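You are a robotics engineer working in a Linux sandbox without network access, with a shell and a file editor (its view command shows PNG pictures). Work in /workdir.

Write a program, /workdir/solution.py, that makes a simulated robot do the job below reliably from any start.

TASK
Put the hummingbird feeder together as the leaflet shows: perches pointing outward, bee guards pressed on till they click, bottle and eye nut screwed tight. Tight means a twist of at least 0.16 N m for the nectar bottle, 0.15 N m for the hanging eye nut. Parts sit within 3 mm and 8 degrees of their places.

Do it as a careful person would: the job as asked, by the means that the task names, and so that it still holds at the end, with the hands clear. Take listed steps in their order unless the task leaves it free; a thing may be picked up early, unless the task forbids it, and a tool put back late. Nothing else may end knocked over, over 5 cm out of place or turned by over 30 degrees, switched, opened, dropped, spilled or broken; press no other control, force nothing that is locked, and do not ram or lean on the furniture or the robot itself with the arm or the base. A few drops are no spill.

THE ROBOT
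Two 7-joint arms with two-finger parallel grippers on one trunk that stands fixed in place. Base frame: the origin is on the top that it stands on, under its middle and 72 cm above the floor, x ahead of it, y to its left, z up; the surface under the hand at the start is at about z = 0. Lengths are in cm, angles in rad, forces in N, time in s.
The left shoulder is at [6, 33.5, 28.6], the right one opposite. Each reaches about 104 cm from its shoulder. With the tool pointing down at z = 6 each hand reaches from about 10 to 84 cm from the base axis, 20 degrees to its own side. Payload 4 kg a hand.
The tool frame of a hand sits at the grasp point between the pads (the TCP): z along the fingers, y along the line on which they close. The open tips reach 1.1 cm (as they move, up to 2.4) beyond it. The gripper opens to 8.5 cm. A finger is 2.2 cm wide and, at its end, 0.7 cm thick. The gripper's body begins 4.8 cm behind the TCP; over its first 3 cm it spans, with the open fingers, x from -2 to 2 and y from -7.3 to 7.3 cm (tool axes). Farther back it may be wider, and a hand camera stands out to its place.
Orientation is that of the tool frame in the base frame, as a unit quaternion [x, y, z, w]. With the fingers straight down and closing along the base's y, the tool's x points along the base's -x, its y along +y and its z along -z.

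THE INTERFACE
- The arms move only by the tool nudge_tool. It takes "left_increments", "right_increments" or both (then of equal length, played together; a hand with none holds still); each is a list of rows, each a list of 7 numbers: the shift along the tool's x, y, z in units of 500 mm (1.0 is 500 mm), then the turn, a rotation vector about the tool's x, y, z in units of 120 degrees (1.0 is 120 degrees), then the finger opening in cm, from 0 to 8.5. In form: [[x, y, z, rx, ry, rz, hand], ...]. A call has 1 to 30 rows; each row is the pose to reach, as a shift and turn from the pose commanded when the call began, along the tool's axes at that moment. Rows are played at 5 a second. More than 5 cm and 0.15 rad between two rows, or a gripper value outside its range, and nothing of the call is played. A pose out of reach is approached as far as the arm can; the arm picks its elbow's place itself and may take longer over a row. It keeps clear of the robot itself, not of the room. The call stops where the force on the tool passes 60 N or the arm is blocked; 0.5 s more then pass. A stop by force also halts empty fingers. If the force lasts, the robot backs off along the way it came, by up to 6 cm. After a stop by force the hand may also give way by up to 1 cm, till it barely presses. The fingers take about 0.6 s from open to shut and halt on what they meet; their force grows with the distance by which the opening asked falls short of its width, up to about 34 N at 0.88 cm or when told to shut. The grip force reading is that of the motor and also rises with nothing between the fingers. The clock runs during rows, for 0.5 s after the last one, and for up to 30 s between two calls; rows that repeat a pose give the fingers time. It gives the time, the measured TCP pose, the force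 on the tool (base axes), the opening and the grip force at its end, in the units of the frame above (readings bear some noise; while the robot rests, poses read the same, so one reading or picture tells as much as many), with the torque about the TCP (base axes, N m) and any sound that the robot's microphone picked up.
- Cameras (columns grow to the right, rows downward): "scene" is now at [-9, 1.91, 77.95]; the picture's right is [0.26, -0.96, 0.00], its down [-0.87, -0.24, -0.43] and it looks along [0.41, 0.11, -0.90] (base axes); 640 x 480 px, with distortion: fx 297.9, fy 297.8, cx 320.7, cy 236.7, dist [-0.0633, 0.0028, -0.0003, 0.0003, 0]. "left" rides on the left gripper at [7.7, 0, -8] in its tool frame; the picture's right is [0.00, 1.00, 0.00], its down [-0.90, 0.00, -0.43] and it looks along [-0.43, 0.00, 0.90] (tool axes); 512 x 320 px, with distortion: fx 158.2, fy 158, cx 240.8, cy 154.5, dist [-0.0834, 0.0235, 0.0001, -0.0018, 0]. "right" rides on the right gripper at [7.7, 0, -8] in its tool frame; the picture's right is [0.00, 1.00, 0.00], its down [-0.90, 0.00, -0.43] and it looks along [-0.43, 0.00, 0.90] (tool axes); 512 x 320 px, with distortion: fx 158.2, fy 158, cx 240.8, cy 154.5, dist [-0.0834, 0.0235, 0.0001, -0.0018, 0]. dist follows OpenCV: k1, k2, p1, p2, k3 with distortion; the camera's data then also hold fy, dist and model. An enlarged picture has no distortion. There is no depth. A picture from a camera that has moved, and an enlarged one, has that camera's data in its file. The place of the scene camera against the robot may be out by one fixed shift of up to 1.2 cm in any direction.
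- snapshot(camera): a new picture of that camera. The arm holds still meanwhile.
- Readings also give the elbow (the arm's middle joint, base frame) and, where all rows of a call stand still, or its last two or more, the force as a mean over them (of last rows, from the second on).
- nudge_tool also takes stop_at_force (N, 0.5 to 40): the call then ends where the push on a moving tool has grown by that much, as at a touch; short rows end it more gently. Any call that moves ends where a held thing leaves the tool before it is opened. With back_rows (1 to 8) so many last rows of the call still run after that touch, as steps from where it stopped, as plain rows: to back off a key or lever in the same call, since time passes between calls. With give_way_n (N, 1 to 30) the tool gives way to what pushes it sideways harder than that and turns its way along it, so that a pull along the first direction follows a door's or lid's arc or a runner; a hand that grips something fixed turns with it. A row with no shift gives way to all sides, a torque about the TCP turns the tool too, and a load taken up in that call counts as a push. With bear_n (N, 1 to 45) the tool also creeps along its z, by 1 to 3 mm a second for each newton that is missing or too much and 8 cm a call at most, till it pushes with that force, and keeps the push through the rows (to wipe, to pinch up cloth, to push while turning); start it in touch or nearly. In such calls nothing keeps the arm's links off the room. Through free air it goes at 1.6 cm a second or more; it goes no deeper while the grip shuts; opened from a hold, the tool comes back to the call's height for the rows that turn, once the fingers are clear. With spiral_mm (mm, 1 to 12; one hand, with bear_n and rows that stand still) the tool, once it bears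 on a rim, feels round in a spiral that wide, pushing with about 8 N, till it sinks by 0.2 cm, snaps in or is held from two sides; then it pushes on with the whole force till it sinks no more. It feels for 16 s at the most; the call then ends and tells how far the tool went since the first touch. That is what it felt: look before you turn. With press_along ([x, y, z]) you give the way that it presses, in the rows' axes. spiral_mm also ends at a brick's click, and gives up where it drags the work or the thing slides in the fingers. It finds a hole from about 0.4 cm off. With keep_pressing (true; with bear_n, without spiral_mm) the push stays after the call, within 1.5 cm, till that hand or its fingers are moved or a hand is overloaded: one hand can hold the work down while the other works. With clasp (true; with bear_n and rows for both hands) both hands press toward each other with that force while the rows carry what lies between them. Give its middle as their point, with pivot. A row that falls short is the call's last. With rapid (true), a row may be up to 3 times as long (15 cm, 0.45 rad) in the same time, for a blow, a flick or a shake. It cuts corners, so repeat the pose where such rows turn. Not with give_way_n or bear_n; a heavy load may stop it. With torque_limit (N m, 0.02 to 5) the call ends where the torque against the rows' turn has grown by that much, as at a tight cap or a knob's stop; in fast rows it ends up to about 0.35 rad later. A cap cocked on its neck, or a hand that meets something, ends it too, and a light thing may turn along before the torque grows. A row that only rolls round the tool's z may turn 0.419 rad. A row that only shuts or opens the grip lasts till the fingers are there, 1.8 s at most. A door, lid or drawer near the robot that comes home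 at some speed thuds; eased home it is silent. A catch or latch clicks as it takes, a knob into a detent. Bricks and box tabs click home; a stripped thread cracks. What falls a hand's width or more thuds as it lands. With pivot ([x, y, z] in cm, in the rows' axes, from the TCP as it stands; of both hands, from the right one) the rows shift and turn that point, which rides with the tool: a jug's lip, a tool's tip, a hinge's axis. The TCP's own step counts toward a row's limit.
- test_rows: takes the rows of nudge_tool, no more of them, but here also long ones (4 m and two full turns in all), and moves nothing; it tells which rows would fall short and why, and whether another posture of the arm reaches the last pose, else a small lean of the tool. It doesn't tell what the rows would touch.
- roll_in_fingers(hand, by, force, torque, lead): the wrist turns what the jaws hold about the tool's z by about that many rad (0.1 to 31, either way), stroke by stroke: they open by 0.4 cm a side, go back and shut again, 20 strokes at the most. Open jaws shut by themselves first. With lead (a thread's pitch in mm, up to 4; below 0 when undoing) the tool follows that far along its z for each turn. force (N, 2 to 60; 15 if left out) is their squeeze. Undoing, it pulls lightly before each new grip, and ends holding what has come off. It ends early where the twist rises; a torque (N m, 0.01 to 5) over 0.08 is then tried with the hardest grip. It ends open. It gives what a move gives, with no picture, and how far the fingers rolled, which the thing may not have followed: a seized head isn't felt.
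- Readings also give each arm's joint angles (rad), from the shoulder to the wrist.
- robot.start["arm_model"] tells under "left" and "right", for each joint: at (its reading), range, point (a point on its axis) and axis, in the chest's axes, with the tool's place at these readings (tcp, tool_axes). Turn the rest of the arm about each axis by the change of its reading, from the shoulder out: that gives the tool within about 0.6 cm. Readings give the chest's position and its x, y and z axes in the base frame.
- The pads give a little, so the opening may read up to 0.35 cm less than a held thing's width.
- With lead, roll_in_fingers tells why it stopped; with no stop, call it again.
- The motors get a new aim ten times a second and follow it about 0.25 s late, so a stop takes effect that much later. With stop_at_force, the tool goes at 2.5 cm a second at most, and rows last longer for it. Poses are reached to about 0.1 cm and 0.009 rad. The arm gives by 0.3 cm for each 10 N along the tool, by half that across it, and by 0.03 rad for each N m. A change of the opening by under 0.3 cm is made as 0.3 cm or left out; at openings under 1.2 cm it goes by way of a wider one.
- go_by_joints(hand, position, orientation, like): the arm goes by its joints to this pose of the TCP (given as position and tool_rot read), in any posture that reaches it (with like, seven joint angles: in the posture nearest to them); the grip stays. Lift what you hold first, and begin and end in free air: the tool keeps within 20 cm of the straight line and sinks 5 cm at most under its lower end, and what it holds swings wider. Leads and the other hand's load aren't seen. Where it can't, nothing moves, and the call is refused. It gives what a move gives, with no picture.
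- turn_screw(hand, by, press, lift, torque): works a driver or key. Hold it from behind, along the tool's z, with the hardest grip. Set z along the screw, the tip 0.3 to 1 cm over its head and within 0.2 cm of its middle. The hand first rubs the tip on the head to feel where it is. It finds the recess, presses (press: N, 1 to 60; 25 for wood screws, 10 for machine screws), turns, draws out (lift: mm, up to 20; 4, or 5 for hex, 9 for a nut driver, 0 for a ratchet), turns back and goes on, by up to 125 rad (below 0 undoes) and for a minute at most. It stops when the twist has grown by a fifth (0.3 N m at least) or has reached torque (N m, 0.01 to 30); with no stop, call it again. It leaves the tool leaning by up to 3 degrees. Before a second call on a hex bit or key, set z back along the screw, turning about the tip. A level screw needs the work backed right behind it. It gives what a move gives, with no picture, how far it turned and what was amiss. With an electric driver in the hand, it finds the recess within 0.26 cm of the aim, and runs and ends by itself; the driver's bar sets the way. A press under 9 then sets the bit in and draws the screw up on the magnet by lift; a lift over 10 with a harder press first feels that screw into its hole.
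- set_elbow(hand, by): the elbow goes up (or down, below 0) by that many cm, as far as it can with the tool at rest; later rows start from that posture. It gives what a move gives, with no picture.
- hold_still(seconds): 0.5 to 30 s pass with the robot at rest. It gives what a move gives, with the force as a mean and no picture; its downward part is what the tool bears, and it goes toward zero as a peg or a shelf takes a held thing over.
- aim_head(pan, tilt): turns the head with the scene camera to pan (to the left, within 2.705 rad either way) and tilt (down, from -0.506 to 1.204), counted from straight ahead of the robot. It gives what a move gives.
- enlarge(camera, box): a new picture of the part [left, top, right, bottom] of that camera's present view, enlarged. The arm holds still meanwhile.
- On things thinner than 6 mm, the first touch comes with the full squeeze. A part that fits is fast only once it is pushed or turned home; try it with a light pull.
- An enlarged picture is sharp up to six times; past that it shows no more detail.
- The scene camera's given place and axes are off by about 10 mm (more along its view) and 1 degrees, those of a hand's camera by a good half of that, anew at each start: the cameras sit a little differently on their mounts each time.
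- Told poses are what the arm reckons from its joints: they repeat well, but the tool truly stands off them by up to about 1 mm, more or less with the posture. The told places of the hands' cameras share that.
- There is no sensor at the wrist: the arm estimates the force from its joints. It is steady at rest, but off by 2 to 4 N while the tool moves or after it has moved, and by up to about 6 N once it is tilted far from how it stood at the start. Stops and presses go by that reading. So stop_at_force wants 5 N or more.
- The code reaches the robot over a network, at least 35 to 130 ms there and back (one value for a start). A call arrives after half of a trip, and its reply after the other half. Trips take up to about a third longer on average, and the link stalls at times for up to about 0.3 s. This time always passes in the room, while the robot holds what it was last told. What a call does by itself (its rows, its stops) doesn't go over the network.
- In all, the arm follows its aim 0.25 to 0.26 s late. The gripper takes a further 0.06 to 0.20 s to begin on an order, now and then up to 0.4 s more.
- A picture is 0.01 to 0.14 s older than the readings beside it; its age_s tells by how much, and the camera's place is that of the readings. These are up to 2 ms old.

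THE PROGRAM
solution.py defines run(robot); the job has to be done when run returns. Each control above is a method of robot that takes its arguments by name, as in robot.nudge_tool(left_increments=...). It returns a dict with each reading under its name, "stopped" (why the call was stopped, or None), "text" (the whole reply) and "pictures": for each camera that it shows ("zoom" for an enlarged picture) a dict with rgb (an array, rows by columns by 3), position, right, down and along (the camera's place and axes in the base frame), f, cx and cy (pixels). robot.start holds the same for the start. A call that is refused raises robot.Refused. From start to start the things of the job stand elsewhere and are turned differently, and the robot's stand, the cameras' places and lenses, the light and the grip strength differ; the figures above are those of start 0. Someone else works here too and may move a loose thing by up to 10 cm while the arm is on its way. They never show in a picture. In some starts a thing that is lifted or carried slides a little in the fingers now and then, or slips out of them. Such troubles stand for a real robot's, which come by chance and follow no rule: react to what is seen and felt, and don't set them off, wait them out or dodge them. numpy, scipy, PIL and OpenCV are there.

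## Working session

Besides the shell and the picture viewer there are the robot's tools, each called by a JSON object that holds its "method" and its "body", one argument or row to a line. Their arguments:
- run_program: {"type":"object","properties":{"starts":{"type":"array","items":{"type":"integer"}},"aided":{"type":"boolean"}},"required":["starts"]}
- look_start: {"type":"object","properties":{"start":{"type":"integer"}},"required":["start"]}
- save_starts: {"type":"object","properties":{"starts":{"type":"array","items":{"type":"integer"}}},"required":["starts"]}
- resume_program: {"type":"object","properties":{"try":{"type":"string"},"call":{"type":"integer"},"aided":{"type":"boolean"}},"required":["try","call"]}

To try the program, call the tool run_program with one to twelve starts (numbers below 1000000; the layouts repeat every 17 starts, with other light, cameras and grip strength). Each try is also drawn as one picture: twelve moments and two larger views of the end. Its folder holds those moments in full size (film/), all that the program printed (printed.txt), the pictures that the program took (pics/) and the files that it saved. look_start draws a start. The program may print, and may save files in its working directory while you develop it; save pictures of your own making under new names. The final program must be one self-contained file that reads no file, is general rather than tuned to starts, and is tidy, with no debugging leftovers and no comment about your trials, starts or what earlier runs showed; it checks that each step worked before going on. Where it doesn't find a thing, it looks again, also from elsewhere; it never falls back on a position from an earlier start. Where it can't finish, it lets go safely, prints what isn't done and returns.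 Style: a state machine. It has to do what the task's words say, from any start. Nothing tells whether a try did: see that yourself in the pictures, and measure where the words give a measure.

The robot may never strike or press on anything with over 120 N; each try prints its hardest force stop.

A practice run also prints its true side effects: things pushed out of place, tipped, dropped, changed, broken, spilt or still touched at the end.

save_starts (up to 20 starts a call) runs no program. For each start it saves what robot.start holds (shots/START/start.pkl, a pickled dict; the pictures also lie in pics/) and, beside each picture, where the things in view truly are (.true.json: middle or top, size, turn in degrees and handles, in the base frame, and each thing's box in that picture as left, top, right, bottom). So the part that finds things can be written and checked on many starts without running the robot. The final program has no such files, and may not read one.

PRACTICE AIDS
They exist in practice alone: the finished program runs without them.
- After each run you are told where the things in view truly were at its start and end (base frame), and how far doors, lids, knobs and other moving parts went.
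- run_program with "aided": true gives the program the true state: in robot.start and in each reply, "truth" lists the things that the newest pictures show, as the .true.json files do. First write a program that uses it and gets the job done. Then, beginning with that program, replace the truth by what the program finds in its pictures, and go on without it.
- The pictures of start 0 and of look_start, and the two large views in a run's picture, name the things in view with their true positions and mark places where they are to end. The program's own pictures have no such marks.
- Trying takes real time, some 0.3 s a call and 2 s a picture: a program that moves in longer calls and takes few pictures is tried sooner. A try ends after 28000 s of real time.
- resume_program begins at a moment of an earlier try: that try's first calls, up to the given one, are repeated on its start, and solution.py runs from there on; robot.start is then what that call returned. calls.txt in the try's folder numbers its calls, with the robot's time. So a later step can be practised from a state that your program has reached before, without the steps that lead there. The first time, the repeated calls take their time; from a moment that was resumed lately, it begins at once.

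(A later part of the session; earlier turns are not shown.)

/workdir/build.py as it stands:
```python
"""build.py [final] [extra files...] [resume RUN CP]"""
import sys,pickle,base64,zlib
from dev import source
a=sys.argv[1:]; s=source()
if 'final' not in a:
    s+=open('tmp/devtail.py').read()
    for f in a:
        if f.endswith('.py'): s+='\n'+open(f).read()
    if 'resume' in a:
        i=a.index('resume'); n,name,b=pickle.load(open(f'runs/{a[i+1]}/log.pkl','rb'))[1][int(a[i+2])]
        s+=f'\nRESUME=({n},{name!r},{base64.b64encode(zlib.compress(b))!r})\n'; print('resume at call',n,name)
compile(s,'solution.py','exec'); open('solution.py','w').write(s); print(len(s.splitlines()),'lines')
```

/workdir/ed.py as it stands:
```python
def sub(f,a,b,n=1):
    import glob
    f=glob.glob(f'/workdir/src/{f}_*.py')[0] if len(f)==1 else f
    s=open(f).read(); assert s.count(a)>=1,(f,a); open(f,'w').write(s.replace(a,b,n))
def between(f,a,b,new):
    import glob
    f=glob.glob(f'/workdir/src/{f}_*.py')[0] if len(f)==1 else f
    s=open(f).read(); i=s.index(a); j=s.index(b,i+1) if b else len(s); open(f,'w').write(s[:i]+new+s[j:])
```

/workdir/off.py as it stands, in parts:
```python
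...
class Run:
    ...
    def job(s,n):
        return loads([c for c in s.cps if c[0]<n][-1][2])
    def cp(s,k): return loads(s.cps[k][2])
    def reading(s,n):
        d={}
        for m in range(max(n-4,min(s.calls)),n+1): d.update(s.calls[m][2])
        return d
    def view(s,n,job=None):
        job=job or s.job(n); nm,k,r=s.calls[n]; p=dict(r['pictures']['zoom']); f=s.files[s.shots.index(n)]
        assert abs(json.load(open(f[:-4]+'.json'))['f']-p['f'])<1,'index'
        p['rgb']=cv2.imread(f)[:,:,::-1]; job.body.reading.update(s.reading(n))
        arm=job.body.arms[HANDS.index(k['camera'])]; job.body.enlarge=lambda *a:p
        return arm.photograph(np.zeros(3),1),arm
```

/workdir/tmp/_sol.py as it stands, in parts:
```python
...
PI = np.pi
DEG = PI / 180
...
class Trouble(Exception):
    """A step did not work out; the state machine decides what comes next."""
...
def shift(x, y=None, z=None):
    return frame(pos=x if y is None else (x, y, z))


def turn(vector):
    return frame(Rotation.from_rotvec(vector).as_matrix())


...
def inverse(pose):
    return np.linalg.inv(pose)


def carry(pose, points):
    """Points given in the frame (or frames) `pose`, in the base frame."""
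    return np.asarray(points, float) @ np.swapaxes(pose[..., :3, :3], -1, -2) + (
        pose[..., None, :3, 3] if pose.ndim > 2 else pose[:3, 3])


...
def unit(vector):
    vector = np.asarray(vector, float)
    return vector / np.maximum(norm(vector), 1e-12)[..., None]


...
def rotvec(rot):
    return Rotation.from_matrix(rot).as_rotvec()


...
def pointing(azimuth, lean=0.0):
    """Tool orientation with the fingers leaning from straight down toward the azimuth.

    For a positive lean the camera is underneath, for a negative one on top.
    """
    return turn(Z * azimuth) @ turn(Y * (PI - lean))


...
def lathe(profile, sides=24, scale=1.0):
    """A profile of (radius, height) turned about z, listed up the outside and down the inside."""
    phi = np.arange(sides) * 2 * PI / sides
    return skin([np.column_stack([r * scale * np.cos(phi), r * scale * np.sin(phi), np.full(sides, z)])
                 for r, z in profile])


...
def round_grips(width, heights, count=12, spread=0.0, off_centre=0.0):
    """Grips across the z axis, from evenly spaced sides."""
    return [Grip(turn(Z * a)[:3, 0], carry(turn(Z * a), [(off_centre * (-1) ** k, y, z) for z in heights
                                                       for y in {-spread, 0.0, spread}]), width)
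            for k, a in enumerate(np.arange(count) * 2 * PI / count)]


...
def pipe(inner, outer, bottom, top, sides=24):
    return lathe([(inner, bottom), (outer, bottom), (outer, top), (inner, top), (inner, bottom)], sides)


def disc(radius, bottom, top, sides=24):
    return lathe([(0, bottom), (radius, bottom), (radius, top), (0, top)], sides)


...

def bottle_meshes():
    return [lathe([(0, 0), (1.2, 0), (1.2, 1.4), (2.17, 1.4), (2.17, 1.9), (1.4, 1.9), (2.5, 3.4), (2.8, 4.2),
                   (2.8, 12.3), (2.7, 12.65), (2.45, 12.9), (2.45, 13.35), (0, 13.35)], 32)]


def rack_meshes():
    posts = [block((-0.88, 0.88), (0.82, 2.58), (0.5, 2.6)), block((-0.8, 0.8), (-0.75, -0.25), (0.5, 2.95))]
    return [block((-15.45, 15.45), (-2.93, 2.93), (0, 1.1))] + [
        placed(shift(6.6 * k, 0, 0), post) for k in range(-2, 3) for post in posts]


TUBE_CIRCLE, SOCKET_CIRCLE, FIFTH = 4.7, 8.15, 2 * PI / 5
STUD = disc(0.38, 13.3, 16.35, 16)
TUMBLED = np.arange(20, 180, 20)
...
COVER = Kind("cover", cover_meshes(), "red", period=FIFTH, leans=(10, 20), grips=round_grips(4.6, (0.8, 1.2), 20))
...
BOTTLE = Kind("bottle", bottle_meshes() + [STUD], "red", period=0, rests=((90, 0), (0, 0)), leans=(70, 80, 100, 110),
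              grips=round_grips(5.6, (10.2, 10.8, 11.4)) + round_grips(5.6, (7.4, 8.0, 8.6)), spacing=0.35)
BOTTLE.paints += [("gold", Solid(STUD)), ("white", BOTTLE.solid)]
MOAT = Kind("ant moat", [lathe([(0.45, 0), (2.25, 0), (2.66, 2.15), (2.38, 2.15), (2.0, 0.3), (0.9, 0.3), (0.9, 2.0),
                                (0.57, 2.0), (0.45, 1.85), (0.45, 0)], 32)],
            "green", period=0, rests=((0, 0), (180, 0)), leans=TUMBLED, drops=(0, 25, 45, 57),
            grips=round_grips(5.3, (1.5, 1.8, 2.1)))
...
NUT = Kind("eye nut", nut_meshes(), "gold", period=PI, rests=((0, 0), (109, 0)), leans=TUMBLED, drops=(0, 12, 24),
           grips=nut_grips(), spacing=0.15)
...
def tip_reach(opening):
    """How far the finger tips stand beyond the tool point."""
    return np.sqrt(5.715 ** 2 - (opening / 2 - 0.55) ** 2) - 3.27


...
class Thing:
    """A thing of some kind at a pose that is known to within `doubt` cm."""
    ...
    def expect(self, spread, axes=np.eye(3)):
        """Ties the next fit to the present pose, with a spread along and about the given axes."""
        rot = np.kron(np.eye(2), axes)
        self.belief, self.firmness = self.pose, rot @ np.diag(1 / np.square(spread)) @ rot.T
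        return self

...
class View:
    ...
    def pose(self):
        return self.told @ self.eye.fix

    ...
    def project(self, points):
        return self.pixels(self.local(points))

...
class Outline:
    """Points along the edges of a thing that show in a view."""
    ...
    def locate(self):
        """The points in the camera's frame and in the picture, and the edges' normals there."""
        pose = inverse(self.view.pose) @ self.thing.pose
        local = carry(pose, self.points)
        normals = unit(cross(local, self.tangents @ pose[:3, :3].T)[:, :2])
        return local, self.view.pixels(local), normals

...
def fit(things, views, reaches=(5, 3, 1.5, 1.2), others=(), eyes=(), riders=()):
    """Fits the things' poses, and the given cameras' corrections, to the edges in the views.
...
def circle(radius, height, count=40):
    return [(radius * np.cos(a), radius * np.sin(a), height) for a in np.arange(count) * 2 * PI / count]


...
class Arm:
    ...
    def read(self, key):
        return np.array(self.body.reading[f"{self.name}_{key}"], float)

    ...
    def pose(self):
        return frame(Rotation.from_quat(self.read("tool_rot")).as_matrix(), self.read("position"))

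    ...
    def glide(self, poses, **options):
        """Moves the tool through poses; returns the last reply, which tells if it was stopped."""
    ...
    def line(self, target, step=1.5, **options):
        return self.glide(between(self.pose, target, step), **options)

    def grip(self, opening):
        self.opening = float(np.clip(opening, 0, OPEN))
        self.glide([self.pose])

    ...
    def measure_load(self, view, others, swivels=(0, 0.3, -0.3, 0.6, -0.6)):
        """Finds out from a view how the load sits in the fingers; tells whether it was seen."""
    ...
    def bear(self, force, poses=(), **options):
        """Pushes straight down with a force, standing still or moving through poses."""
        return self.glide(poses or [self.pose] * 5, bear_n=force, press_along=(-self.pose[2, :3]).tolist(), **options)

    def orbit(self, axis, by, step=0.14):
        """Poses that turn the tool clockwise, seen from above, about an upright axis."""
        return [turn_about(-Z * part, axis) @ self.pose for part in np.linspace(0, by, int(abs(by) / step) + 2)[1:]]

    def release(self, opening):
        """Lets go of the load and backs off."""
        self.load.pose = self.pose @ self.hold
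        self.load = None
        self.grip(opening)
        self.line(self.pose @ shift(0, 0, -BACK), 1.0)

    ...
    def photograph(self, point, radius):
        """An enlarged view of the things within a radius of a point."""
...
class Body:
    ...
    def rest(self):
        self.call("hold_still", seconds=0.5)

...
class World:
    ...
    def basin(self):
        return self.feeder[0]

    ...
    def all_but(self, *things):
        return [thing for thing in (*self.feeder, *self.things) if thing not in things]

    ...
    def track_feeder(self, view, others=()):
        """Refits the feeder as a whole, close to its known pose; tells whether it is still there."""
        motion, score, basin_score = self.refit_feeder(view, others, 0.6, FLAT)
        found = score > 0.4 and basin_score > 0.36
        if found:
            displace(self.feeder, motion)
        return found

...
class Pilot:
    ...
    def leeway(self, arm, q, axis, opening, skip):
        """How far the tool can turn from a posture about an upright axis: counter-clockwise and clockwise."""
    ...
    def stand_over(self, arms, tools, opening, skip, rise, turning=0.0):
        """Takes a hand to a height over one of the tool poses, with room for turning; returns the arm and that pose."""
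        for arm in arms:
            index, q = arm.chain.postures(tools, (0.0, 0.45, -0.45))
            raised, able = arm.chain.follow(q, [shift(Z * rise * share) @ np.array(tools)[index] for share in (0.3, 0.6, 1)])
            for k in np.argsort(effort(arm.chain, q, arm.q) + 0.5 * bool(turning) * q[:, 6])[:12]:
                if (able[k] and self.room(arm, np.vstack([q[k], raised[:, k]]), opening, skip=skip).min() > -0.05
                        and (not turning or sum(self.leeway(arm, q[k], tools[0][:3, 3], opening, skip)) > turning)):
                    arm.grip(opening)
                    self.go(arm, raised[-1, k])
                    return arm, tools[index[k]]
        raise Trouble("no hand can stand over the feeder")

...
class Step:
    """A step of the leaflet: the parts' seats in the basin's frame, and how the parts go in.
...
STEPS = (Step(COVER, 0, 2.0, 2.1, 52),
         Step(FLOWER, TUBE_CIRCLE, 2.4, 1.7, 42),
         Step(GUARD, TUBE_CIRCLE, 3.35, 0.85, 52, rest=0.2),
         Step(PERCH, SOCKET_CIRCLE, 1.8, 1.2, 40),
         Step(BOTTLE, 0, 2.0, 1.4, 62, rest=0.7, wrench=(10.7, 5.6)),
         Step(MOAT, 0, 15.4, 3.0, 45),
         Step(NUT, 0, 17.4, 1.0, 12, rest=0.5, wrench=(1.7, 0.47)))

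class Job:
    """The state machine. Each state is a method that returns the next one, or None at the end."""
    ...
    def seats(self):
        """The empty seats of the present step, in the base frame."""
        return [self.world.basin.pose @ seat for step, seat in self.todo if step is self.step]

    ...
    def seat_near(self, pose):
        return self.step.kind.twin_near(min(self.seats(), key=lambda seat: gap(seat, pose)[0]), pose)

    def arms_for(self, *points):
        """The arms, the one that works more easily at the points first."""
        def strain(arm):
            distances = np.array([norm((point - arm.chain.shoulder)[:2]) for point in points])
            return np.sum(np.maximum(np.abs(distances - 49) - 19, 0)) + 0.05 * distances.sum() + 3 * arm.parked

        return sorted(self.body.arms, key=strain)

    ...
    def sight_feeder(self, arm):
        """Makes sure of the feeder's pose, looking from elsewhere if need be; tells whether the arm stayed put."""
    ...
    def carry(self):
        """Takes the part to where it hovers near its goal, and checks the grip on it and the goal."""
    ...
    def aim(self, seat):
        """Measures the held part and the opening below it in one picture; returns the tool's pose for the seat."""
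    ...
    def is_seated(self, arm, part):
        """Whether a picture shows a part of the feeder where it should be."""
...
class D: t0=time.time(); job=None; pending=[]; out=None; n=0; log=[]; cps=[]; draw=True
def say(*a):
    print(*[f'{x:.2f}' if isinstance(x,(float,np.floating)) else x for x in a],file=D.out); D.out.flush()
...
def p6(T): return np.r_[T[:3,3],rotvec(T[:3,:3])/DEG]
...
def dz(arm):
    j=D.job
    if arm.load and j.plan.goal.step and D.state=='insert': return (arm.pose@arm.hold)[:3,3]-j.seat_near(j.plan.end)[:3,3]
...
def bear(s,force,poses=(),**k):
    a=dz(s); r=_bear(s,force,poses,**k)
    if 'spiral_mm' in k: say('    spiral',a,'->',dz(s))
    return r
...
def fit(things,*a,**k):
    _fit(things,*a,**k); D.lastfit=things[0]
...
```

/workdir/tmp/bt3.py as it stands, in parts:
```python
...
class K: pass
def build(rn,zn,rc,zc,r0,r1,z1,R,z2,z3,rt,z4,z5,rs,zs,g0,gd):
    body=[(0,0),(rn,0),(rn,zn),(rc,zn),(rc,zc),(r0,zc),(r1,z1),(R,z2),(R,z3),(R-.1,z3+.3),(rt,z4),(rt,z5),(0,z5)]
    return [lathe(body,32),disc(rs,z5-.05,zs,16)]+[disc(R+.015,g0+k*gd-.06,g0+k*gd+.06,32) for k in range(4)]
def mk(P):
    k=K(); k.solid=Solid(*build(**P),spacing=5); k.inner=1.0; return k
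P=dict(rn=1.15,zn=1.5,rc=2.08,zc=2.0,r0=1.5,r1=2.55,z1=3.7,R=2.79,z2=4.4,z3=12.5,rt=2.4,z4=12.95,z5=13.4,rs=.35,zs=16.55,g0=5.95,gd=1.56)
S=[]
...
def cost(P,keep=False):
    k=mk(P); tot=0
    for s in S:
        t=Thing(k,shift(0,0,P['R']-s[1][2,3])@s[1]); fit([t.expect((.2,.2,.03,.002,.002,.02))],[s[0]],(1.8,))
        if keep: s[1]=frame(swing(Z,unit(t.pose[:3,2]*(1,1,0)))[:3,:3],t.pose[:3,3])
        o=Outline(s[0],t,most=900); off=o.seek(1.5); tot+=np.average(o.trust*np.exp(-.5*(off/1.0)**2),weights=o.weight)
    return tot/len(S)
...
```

```bash
cd /workdir && cat > tmp/bt4.py <<'E'
exec(open('tmp/bt3.py').read().split("steps=dict")[0])
P.update({'rn': 1.06, 'zn': 1.537, 'rc': 2.141, 'zc': 1.934, 'r0': 1.373, 'r1': 2.449, 'z1': 3.7, 'R': 2.735, 'z2': 4.183, 'z3': 12.367, 'rt': 2.352, 'z4': 12.839, 'z5': 13.398, 'rs': 0.368, 'zs': 16.55, 'g0': 6.0, 'gd': 1.534})
cost(P,True); ims=[]
for v,p in [S[k] for k in (1,3,5,7,8,11)]:
    t=Thing(mk(P),p); fit([t.expect((.2,.2,.03,.002,.002,.02))],[v],(1.8,1.2))
    c=v.project(carry(t.pose,(0,0,2.5))); x,y=np.clip(c-55,0,v.size-110).astype(int)
    im=cv2.resize(v.rgb[y:y+110,x:x+110].clip(0,255).astype(np.uint8)[:,:,::-1],None,fx=5,fy=5,interpolation=cv2.INTER_CUBIC)
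    for q in Outline(v,t,most=1500).locate()[1]: cv2.circle(im,tuple(np.rint((q-(x,y)+.5)*5-.5).astype(int).tolist()),1,(255,255,0),-1)
    ims.append(im)
cv2.imwrite('tmp/a.png',np.vstack([np.hstack(ims[:3]),np.hstack(ims[3:])]))
E
OMP_NUM_THREADS=1 python tmp/bt4.py >/dev/null
```

```text
(no output)
```

View /workdir/tmp/a.png

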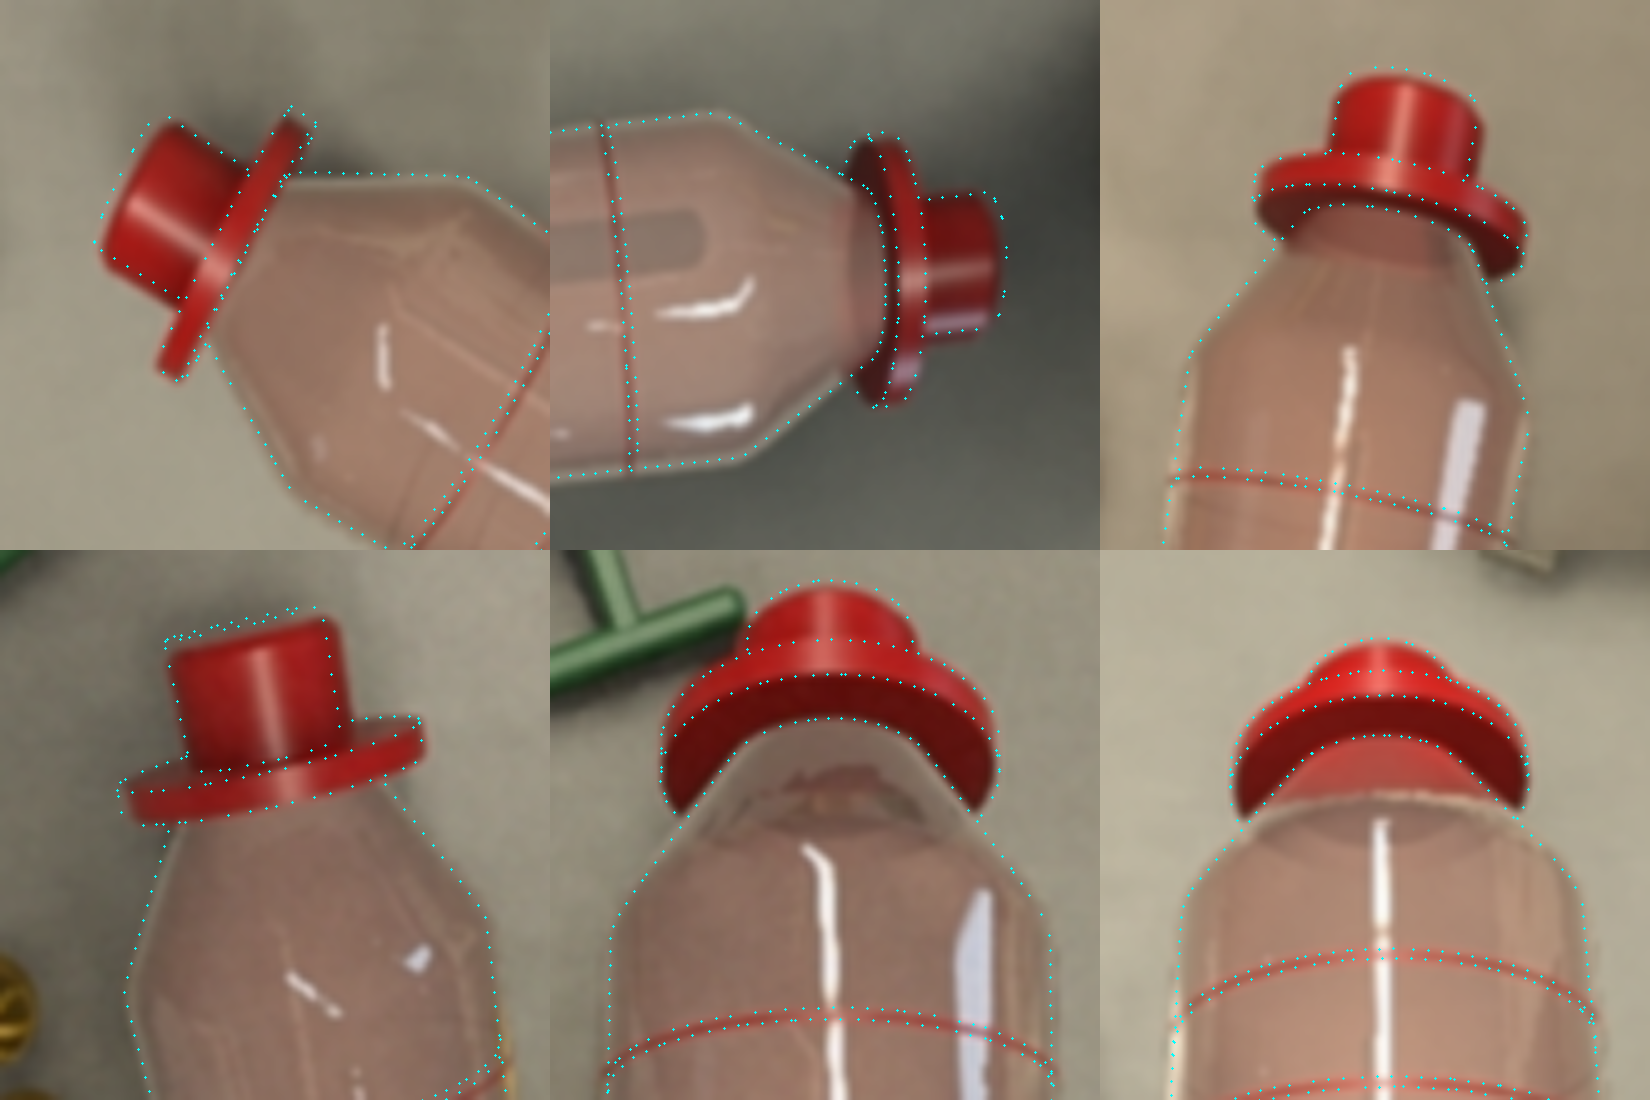

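```bash
cd /workdir && cat > tmp/bt5.py <<'E'
src=open('tmp/bt3.py').read().split("steps=dict")[0].replace("def build(rn,","def build(z0,rn,").replace("body=[(0,0),(rn,0),","body=[(0,z0),(rn,z0),").replace("P=dict(rn=1.15,zn=1.5,rc=2.08,zc=2.0,r0=1.5,r1=2.55,z1=3.7,R=2.79,z2=4.4,z3=12.5,rt=2.4,z4=12.95,z5=13.4,rs=.35,zs=16.55,g0=5.95,gd=1.56)","P=dict(z0=.13,rn=1.17,zn=1.54,rc=2.12,zc=1.94,r0=1.38,r1=2.45,z1=3.7,R=2.75,z2=4.18,z3=12.37,rt=2.36,z4=12.84,z5=13.4,rs=.37,zs=16.55,g0=6.,gd=1.535)")
exec(src)
steps=dict(z0=.04,rn=.03,zn=.04,rc=.03,zc=.04,r0=.06,r1=.05,R=.025,z2=.1,z3=.1,rt=.04,z4=.06,z5=.04,rs=.025,zs=.05,g0=.04,gd=.015)
print(cost(P,True))
for r in range(3):
    for name,d in steps.items():
        d=d*(1,.8,.6)[r]
        a,b,c=[cost({**P,name:P[name]+x}) for x in (-d,0,d)]
        den=a-2*b+c; P[name]=round(float(P[name]+d*(np.clip(.5*(a-c)/den,-1,1) if den<0 else np.sign(c-a))),3)
    print(round(cost(P,True),3),P,flush=True)
E
time OMP_NUM_THREADS=1 python tmp/bt5.py | tail -4; sed -n 1,140p src/f_finding.py
```

```text
0.6624402142738218
0.694 {'z0': 0.17, 'rn': 1.14, 'zn': 1.527, 'rc': 2.115, 'zc': 1.921, 'r0': 1.353, 'r1': 2.457, 'z1': 3.7, 'R': 2.725, 'z2': 4.204, 'z3': 12.339, 'rt': 2.32, 'z4': 12.844, 'z5': 13.409, 'rs': 0.358, 'zs': 16.5, 'g0': 6.004, 'gd': 1.531}
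0.696 {'z0': 0.163, 'rn': 1.137, 'zn': 1.52, 'rc': 2.116, 'zc': 1.915, 'r0': 1.337, 'r1': 2.484, 'z1': 3.7, 'R': 2.735, 'z2': 4.124, 'z3': 12.312, 'rt': 2.288, 'z4': 12.847, 'z5': 13.428, 'rs': 0.365, 'zs': 16.54, 'g0': 6.024, 'gd': 1.528}
0.7 {'z0': 0.187, 'rn': 1.136, 'zn': 1.511, 'rc': 2.107, 'zc': 1.923, 'r0': 1.339, 'r1': 2.497, 'z1': 3.7, 'R': 2.731, 'z2': 4.184, 'z3': 12.284, 'rt': 2.312, 'z4': 12.837, 'z5': 13.422, 'rs': 0.361, 'zs': 16.555, 'g0': 6.025, 'gd': 1.527}

# ---------------------------------------------------------------- finding things

GOOD = 0.45


def stitch(tiles, size=(1920, 1440)):
    """One picture made of enlarged parts of the same view, the middle one in the middle of the list."""
    def lens(picture):
        return np.array([[picture["f"], 0, picture["cx"]], [0, picture["f"], picture["cy"]], [0, 0, 1]])

    whole = dict(tiles[len(tiles) // 2], cx=size[0] / 2, cy=size[1] / 2, rgb=np.zeros((*size[::-1], 3), np.uint8))
    for tile in tiles:
        mapping = lens(whole) @ told_pose(whole)[:3, :3].T @ told_pose(tile)[:3, :3] @ np.linalg.inv(lens(tile))
        part = cv2.warpPerspective(np.ascontiguousarray(tile["rgb"]), mapping, size, borderMode=cv2.BORDER_REPLICATE)
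        filled = cv2.warpPerspective(np.ones(tile["rgb"].shape[:2], np.uint8), mapping, size) > 0
        shared = filled & whole["rgb"].any(axis=2)
        gain = np.median((whole["rgb"][shared] + 1.0) / (part[shared] + 1.0)) if shared.sum() > 500 else 1.0
        whole["rgb"][filled] = np.clip(part[filled] * gain, 1, 255)
    return whole


def polygon(corners, step):
    """Points along a closed line, and its directions there."""
    corners = np.asarray(corners, float)
    sides = np.roll(corners, -1, axis=0) - corners
    counts = np.ceil(norm(sides) / step).astype(int)
    points = [corner + np.outer((np.arange(n) + 0.5) / n, side) for corner, side, n in zip(corners, sides, counts)]
    return np.vstack(points), np.repeat(unit(sides), counts, axis=0)


def circle(radius, height, count=40):
    return [(radius * np.cos(a), radius * np.sin(a), height) for a in np.arange(count) * 2 * PI / count]


def grid(middle, reach, step):
    """Points on the table about a middle."""
    steps = np.arange(-reach, reach + step / 2, step)
    return np.array([(middle[0] + x, middle[1] + y, 0.0) for x in steps for y in steps])


def vote(view, line, spots, yaws, shrink, apart=5.0, count=4):
    """The poses on the table at which a line of edges agrees best with the picture."""
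    field = np.pad(view.field(shrink) * np.isinf(view.depth[::shrink, ::shrink, None]), ((1, 1), (1, 1), (0, 0)))
    scores = np.zeros((len(yaws), len(spots)))
    offsets = (spots @ view.pose[:3, :3]).astype(np.float32)
    for row, yaw in zip(scores, yaws):
        points = view.local(carry(turn(Z * yaw), line[0])).astype(np.float32)
        for point, way in zip(points, carry(turn(Z * yaw), line[1]) @ view.pose[:3, :3]):
            local = offsets + point
            cells = np.clip(view.pixels(local) / shrink + 1.5, 0, np.array(field.shape[1::-1]) - 1).astype(int)
            nx, ny = local[:, 1] * way[2] - local[:, 2] * way[1], local[:, 2] * way[0] - local[:, 0] * way[2]
            fx, fy = field[cells[:, 1], cells[:, 0]].T
            row += (fx * (nx * nx - ny * ny) + fy * 2 * nx * ny) / (nx * nx + ny * ny + 1e-9)
    poses = []
    while len(poses) < count and scores.max() > 0:
        yaw, spot = np.unravel_index(scores.argmax(), scores.shape)
        poses.append(shift(spots[spot]) @ turn(Z * yaws[yaw]))
        scores[:, norm(spots - spots[spot]) < apart] = 0
    return poses


def reaches_for(view, thing, doubt):
    """Search widths in pixels for a fit that starts up to `doubt` cm off."""
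    scale = view.scale(thing.middle)
    return np.geomspace(max(doubt * scale, 2.0), max(0.03 * scale, 1.2), 4 if doubt * scale > 4 else 3)


def best_spin(view, thing, others, reach=0.4):
    """Turns a thing about its own z axis, and slides it, to where its edges agree best."""
    start, tried = thing.pose, []
    count = int(np.clip(thing.kind.period * thing.solid.radius / 0.35, 5, 16))
    for spin in wrap(np.arange(count) * thing.kind.period / count, thing.kind.period):
        thing.pose = start @ turn(Z * spin)
        tried.append((slide(view, thing, reach, others), thing.pose))
    thing.pose = max(tried, key=lambda pair: pair[0])[1]


def find_table(view):
    corners = np.array([(-1, -1, 0), (1, -1, 0), (1, 1, 0), (-1, 1, 0)]) * np.r_[TABLE_SIZE / 2, 0]
    spots = grid((25, 0), 60, 2.5)
    spots = spots[(norm(spots) < 62) & (spots[:, 0] > -10)]
    coarse = view.around(view.on_level(view.size / 2, 0), 999, 3)
    tones = np.dstack(hues(coarse.rgb))

    def tones_at(points):
        return sample(tones, coarse.project(points[coarse.open_to(points)])[None])[0]

    grey = np.median(tones_at(grid((25, 0), 20, 2)), axis=0)
    tables = [Thing(TABLE, pose, 3.0) for pose in vote(view, polygon(corners, 7), spots, np.arange(0, PI, 2 * DEG), 12, count=6)]
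    for table in tables:
        fit([table.expect((3, 3, 0.02, 0.001, 0.001, 0.1))], [coarse], (6, 4, 3))
        border = tones_at(np.vstack([carry(table.pose, polygon(corners - inset * np.sign(corners), 2)[0]) for inset in (3, 6)]))
        table.score *= table.seen * np.mean((np.abs(border - grey) < (0.07, 0.07, 0.6)).all(axis=1)) ** 3
    return max(tables, key=lambda table: table.score, default=None)


def on_table(table, points, margin=0.0):
    return (np.abs(carry(inverse(table.pose), points)[..., :2]) < TABLE_SIZE / 2 - margin).all(axis=-1)


def find_leaflet(view, table):
    sheet = carry(SHEET, [(0, -21.2, 0), (0, 21.2, 0), (0, 21.2, 30.3), (0, -21.2, 30.3)])
    spots = grid(table.middle, 76, 1.5)
    spots = spots[on_table(table, spots, 8)]
    coarse = view.around(table.middle, 999, 4)
    found = []
    for back in heading(table.pose) + np.array([PI / 2, -PI / 2]):
        for pose in vote(view, polygon(sheet, 4), spots, back + np.arange(-45, 46, 3) * DEG, 9, count=3):
            found.append(Thing(LEAFLET, pose, 3.0))
            fit([found[-1].expect((3, 3, 0.02, 0.001, 0.001, 0.2))], [coarse], (6, 4, 2))
    printed = np.maximum(coarse.stain("red"), coarse.stain("green"))
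    found = [thing for thing in found if printed[coarse.silhouette(shapes([thing]))].sum() > 100]
    return max(found, key=lambda thing: thing.score * thing.seen, default=None)


def find_basin(view, spots, others=(), riders=()):
    """The basin, standing at one of the spots on the table; riders are (kind, pose in its frame) pairs."""
    rim = polygon(circle(7.2, 2.35) if riders else circle(6.82, 2.0), 2)
    scale = view.scale(spots.mean(axis=0))
    found = []
    for pose in vote(view, rim, spots, [0.0], int(np.clip(0.5 * scale, 2, 14))):
        basin = Thing(BASIN, pose)
        near = view.around(basin.middle, 12, 14)
        best_spin(near, basin, [*others, *(Thing(kind, pose @ seat) for kind, seat in riders if not seat[:2, 3].any())], 0.8)
        tops = [Thing(kind, basin.pose @ seat) for kind, seat in riders[:1]]
        fit([basin.expect(FLAT)], [near], reaches_for(near, basin, 0.3), others, riders=tops)
        basin.score = np.mean([thing.score * min(2 * thing.seen, 1) for thing in (basin, *tops)])
        found.append(basin)
    return max(found, key=lambda thing: thing.score, default=None)


def sight_basin(view, basin):
    """The bare basin's pose as one view alone shows it, not far from where it was."""
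    found, trials = find_basin(view, grid(basin.middle, 6, 0.4)), []
    if not found:
        raise Trouble("the basin is no longer where it was")
    for depth in (0, -1, 1):
        trials.append(Thing(BASIN, shift(depth * unit(found.middle - view.pose[:3, 3])) @ found.pose))
        fit([trials[-1].expect(FREE)], [view], (5, 3, 2, 1.2))
real	1m0.053s
user	0m59.751s
sys	0m0.284s
```

```bash
cd /workdir && python - <<'E'
exec(open('ed.py').read())
between('c','def bottle_meshes','def rack_meshes','''def bottle_meshes():
    body = lathe([(0, 0), (1.15, 0), (1.15, 1.39), (2.12, 1.39), (2.12, 1.79), (1.35, 1.79), (2.5, 3.57),
                  (2.745, 4.05), (2.745, 12.2), (2.65, 12.5), (2.33, 12.71), (2.33, 13.29), (0, 13.29)], 32)
    return [body] + [pipe(2.7, 2.76, 5.83 + 1.53 * k, 5.95 + 1.53 * k, 32) for k in range(4)]


''')
sub('c','STUD = disc(0.38, 13.3, 16.35, 16)','STUD = disc(0.365, 13.25, 16.42, 16)')
sub('c','round_grips(5.6, (10.2, 10.8, 11.4)) + round_grips(5.6, (7.4, 8.0, 8.6))','round_grips(5.55, (10.2, 10.8, 11.4)) + round_grips(5.55, (7.4, 8.0, 8.6))')
sub('j','Step(BOTTLE, 0, 2.0, 1.4, 62, rest=0.7, wrench=(10.7, 5.6))','Step(BOTTLE, 0, 2.1, 1.3, 62, rest=0.8, wrench=(10.7, 5.55))')
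sub('j','Step(NUT, 0, 17.4, 1.0, 12, rest=0.5,','Step(NUT, 0, 17.4, 1.2, 12, rest=1.1,')
E
cat > tmp/bt6.py <<'E'
exec(open('off.py').read())
for name,carry_cp,shots,marks in (('013_start13',46,(199,203,207),(209,)),('013_start13',65,(259,263),(265,266)),('013_start4',None,None,None),('013_start6',None,None,None),('013_start0',None,None,None)):
    R=Run(name)
    if carry_cp is None:
        carry_cp=[k for k,c in enumerate(R.cps) if c[1]=='carry' and R.cp(k).part.kind is BOTTLE][0]
        end=[c[0] for c in R.cps[carry_cp:] if c[1]=='verify'][0]
        ins=[c[0] for c in R.cps[carry_cp:] if c[1]=='insert'][0]
        shots=[m for m in R.shots if R.cps[carry_cp][0]<m<=end]; shots=[m for m in shots if m-1 not in R.shots]
        marks=[m for m in range(shots[-1]+2,end-1)]
    j=R.cp(carry_cp); arm=j.plan.arm; print('==',name)
    for m in shots:
        v,_=R.view(m,j); arm.measure_load(v,j.world.all_but(),(0,0.3,-0.3) if m==shots[0] else (0,))
        print('      hold',p6(inverse(arm.hold))[:3])
    seat=R.job(shots[-1]).world.basin.pose@STEPS[4].seats[0]
    for m in marks:
        j.body.reading.update(R.reading(m)); P=arm.pose@arm.hold; print('   at',m,P[:3,3]-seat[:3,3],'tilt',(P[:2,2]/DEG))
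E
OMP_NUM_THREADS=1 python tmp/bt6.py
```

```text
== 013_start13
   0 measure_load True [ 0.28 -0.08  0.   -0.11 -0.22 -0.29] s 0.74 w 5.47 y -0.06
      hold [ 0.32  0.06 10.95]
   0 measure_load True [ 0.    0.01 -0.01 -0.04 -0.02 -0.  ] s 0.73 w 5.47 y -0.06
      hold [ 0.33  0.06 10.95]
   0 measure_load True [-0.01  0.   -0.05 -0.01 -0.24 -0.52] s 0.73 w 5.47 y -0.01
      hold [ 0.4  -0.01 10.91]
   at 209 [ 0.3  -0.22  1.16] tilt [-1.31  1.87]
== 013_start13
   0 measure_load True [ 0.08  0.13 -0.21 -0.02  0.52  0.46] s 0.62 w 5.47 y 0.11
      hold [ 0.21 -0.09 11.02]
   0 measure_load True [ 0.01 -0.01 -0.2  -0.04  0.89 -0.33] s 0.80 w 5.47 y 0.14
      hold [ 0.21 -0.13 10.94]
   at 265 [0.23 0.36 1.56] tilt [-1.19 -2.49]
   at 266 [0.25 0.02 1.11] tilt [-0.98 -1.81]
== 013_start4
   0 measure_load True [-0.14 -0.04 -0.22  0.15  0.86 -0.19] s 0.63 w 5.48 y 0.05
      hold [-0.29 -0.08 11.02]
   0 measure_load True [-0.04  0.01 -0.01 -0.03 -0.73  0.31] s 0.66 w 5.48 y 0.02
      hold [-0.15 -0.03 10.99]
   at 210 [-0.04  0.26  1.31] tilt [ 0.23 -2.11]
   at 211 [ 0.45 -0.3   0.84] tilt [-0.09 -0.65]
== 013_start6
   0 measure_load True [ 0.22  0.04 -0.32  7.5   1.79  8.51] s 0.60 w 5.47 y 0.05
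      hold [ 0.04 -0.04 10.67]
   0 measure_load True [ 0.31  0.   -0.02  0.66  1.53  0.68] s 0.62 w 5.47 y 0.06
      hold [-0.   -0.06 10.87]
   at 194 [-0.2  -0.25  0.74] tilt [1.15 1.14]
== 013_start0
   0 measure_load True [-0.06  0.08 -0.17  4.21  0.71  4.37] s 0.73 w 5.55 y 0.11
      hold [-0.37 -0.17 11.01]
   0 measure_load True [-0.02  0.02  0.03  0.12 -0.05  0.22] s 0.71 w 5.55 y 0.13
      hold [-0.4  -0.19 11.02]
   at 182 [-0.31 -0.27  0.93] tilt [2.98 0.85]
```

```bash
cd /workdir && python - <<'E'
exec(open('ed.py').read())
sub('j','Step(BOTTLE, 0, 2.1, 1.3, 62, rest=0.8, wrench=(10.7, 5.55))','Step(BOTTLE, 0, 2.1, 1.39, 62, rest=0.75, wrench=(10.9, 5.55))')
sub('j','Step(NUT, 0, 17.4, 1.2, 12, rest=1.1,','Step(NUT, 0, 17.4, 1.2, 12, rest=1.12,')
sub('g','''    def release(self, opening):''','''    def roll(self, by, step=0.4):
        """Poses that turn the tool about its own axis, clockwise as the hand sees it."""
        return [self.pose @ turn(Z * part) for part in np.linspace(0, by, int(abs(by) / step) + 2)[1:]]

    def release(self, opening):''')
sub('i','''0.5 * bool(turning) * q[:, 6])''','''0.5 * bool(turning) * arm.chain.sense[6] * q[:, 6])''')
E
python - <<'E'
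exec(open('/workdir/off.py').read())
R=Run('013_start4'); j=R.cp(46)
for a in j.body.arms: print(a.name,a.chain.sense,a.chain.low,a.chain.high)
E
cat > tmp/x5.py <<'E'
def setup(job):
    job.todo=[(st,se) for st in STEPS for se in st.seats[:1] if st.kind in (COVER,BOTTLE,MOAT,NUT)]
    D.limit=1150; D.wall=3000; D.most=3
    D.variant=int(abs(job.body.pan)*1e4+abs(job.body.reading['left_position'][0])*100)%2; say('variant',D.variant)
def rd(arm,tag):
    say('    ',D.n,tag,'p',np.array2string(arm.pose[:3,3],precision=2),'q7',arm.q[6],'F',arm.read('contact_force'),'Tz',arm.read('ft_torque')[2],'w',arm.read('grip_width'))
_ins=Job.insert
def insert(self):
    part, plan, arm, step = self.part, self.plan, self.plan.arm, self.step
    if not step.wrench: return _ins(self)
    seat = self.seat_near(plan.end)
    for spiral in (3,4):
        arm.line(shift(Z * (step.entry + 2.5)) @ seat @ inverse(arm.hold))
        if part.kind is NUT:
            back, ahead = self.pilot.leeway(arm, arm.q, seat[:3,3], arm.width, [part]); say('   leeway',back,ahead)
            by=min(back,max(PI+.2-ahead,0))
            if by: arm.glide(arm.orbit(seat[:3,3],-by)); seat=seat@turn(Z*by)
        tool = self.aim(seat)
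        if part.kind is BOTTLE:
            beside=shift(0.75*unit(tool[:3,1]*(1,1,0)))@tool
            arm.line(shift(Z * (step.entry + 0.7)) @ beside, 1.0)
            arm.line(shift(Z * (step.entry - 0.8)) @ beside, 0.15, stop_at_force=7); say('    rim',dz(arm))
            tool=shift(Z*(arm.pose[2,3]-tool[2,3]-step.entry))@tool
            arm.line(shift(Z * (step.entry + 0.5)) @ beside @ inverse(beside) @ shift(beside[:3,3]*(1,1,0)-tool[:3,3]*(1,1,0)) @ tool, 1.0)
        arm.line(shift(Z * (step.entry + 0.5)) @ tool, 1.0)
        arm.line(shift(Z * (step.rest - 0.5)) @ tool, 0.15, stop_at_force=7); say('    touch',dz(arm),'rel',arm.pose[2,3]-tool[2,3])
        arm.bear(9); say('    bear',dz(arm),'rel',arm.pose[2,3]-tool[2,3])
        if part.kind is BOTTLE:
            if arm.pose[2,3]-tool[2,3]>1.0:
                arm.bear(9,spiral_mm=spiral); say('    rel',arm.pose[2,3]-tool[2,3])
            ok=arm.pose[2,3]-tool[2,3]<1.0
        else:
            rd(arm,'before'); p0=arm.pose; axis=(arm.pose@arm.hold)[:3,3]
            arm.bear(9,arm.orbit(axis,min(PI,ahead+by-.1))); rd(arm,'after'); ok=True
            D.tot=-rotvec(arm.pose[:3,:3]@p0[:3,:3].T)[2]%(2*PI); seat=seat@turn(-Z*D.tot)
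        arm.photograph(seat[:3,3]+Z*1.5,6)
        if ok:
            arm.line(shift(Z*.2)@arm.pose)
            self.fast=False; arm.release(plan.place.opening)
            part.pose, part.doubt = shift(Z * step.rest) @ seat, 0.1
            self.world.feeder.append(part); self.body.rest(); self.sight_feeder(arm); self.is_seated(arm,part)
            return self.screw
        arm.line(shift(Z * (step.entry + 1)) @ arm.pose, 0.7)
        self.world.track_feeder(arm.photograph(self.world.basin.middle, 11), [part]); seat = self.seat_near(seat)
    raise Trouble('no entry')
Job.insert=insert
def screw(self):
    part, world, (tips, width) = self.part, self.world, self.step.wrench
    bottle=part.kind is BOTTLE; opening = 7.6 if bottle else 3.8
    above = shift(0, 0, tips + tip_reach(width)) @ pointing(PI / 2)
    tools = [part.pose @ twin @ above for twin in part.kind.twins]
    arm, tool = self.pilot.stand_over(self.arms_for(part.middle), tools, opening, [part], 8, PI+0.3)
    self.body.rest(); self.sight_feeder(arm)
    axis = part.pose[:3, 3]; tool = shift(*(axis - tool[:3, 3])[:2], 0) @ tool
    arm.line(tool, 0.5, stop_at_force=9)
    back, ahead = self.pilot.leeway(arm, arm.q, axis, opening, [part]); say('   leeway',back,ahead)
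    left=min(ahead-.1,PI); tot=0. if bottle else D.tot; F=12; sunk=0; per=[]
    def go(by,step,F,**k):
        nonlocal left,tot
        p0=arm.pose; r=arm.bear(F,arm.roll(by,step),**k); d=(rotvec(p0[:3,:3].T@arm.pose[:3,:3])[2]+.5)%(2*PI)-.5; left-=d; tot+=d; return r
    def regrip(F):
        nonlocal left
        z=arm.pose[2,3]
        arm.line(shift(Z*.03*F)@arm.pose); arm.grip(opening); arm.glide(arm.roll(-PI)); left+=PI
        if abs(arm.pose[2,3]-z)>.12: arm.line(shift(Z*(z-arm.pose[2,3]))@arm.pose)
        world.track_feeder(arm.photograph(world.basin.middle,11))
        arm.grip(0); rd(arm,'shut')
    arm.grip(0); rd(arm,'shut'); stops=0
    for stroke in range(30):
        arm.bear(F); z0=arm.pose[2,3]; t0=tot; rd(arm,'bear')
        near=tot>11.5 if bottle else False
        r=go(left if not bottle else min(left,max(12.6-tot,.2)),.1 if near else .2,F,torque_limit=.25); rd(arm,f'tot {tot:.2f} sank {z0-arm.pose[2,3]:.2f}'); sunk+=z0-arm.pose[2,3]
        if r['stopped']:
            t=tot; r=go(.3,.05,F,torque_limit=.2); rd(arm,f'again {tot-t:.2f}')
            if r['stopped'] or arm.read('ft_torque')[2]>.3: break
        if bottle and tot>12.4: break
        if not bottle and tot-t0>2.5:
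            per.append((z0-arm.pose[2,3])/(tot-t0))
            if len(per)>3 and np.mean(per[-2:])<.3*np.mean(per[:-2]) or sunk>1.4: break
        if left<.6: regrip(F)
    if bottle:
        high=0
        while tot<18.5 and high<2:
            if left<.3: regrip(F)
            go(.2,.07,F); rd(arm,f'slow {tot:.2f}'); high+=arm.read('ft_torque')[2]>.35
    for F in (4,8,12) + ((20,32) if not bottle or D.variant else ()):
        if left<.8: regrip(12)
        arm.bear(F); arm.photograph(world.basin.middle,11)
        for k in range(4):
            go(.15,.05,F); rd(arm,f'F{F} {tot:.2f}')
        arm.photograph(world.basin.middle,11)
    arm.line(shift(Z*.03*F)@arm.pose); arm.grip(opening); rd(arm,'open')
    arm.line(shift(Z * 8) @ arm.pose)
    self.body.rest(); self.sight_feeder(arm)
    part.pose = self.seat_near(part.pose); self.is_seated(arm,part)
    self.todo.pop(0); self.count.clear(); self.part=None
    return self.choose
Job.screw=screw
E
python build.py tmp/x5.py
```

```text
left [-1.  1.  1.  1.  1.  1.  1.] [-3.05 -2.2  -3.05  0.03 -3.05 -2.04 -3.05] [3.05 2.2  3.05 2.46 3.05 2.04 3.05]
right [ 1.  1. -1.  1. -1.  1. -1.] [-3.05 -2.2  -3.05  0.03 -3.05 -2.04 -3.05] [3.05 2.2  3.05 2.46 3.05 2.04 3.05]
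2728 lines
```

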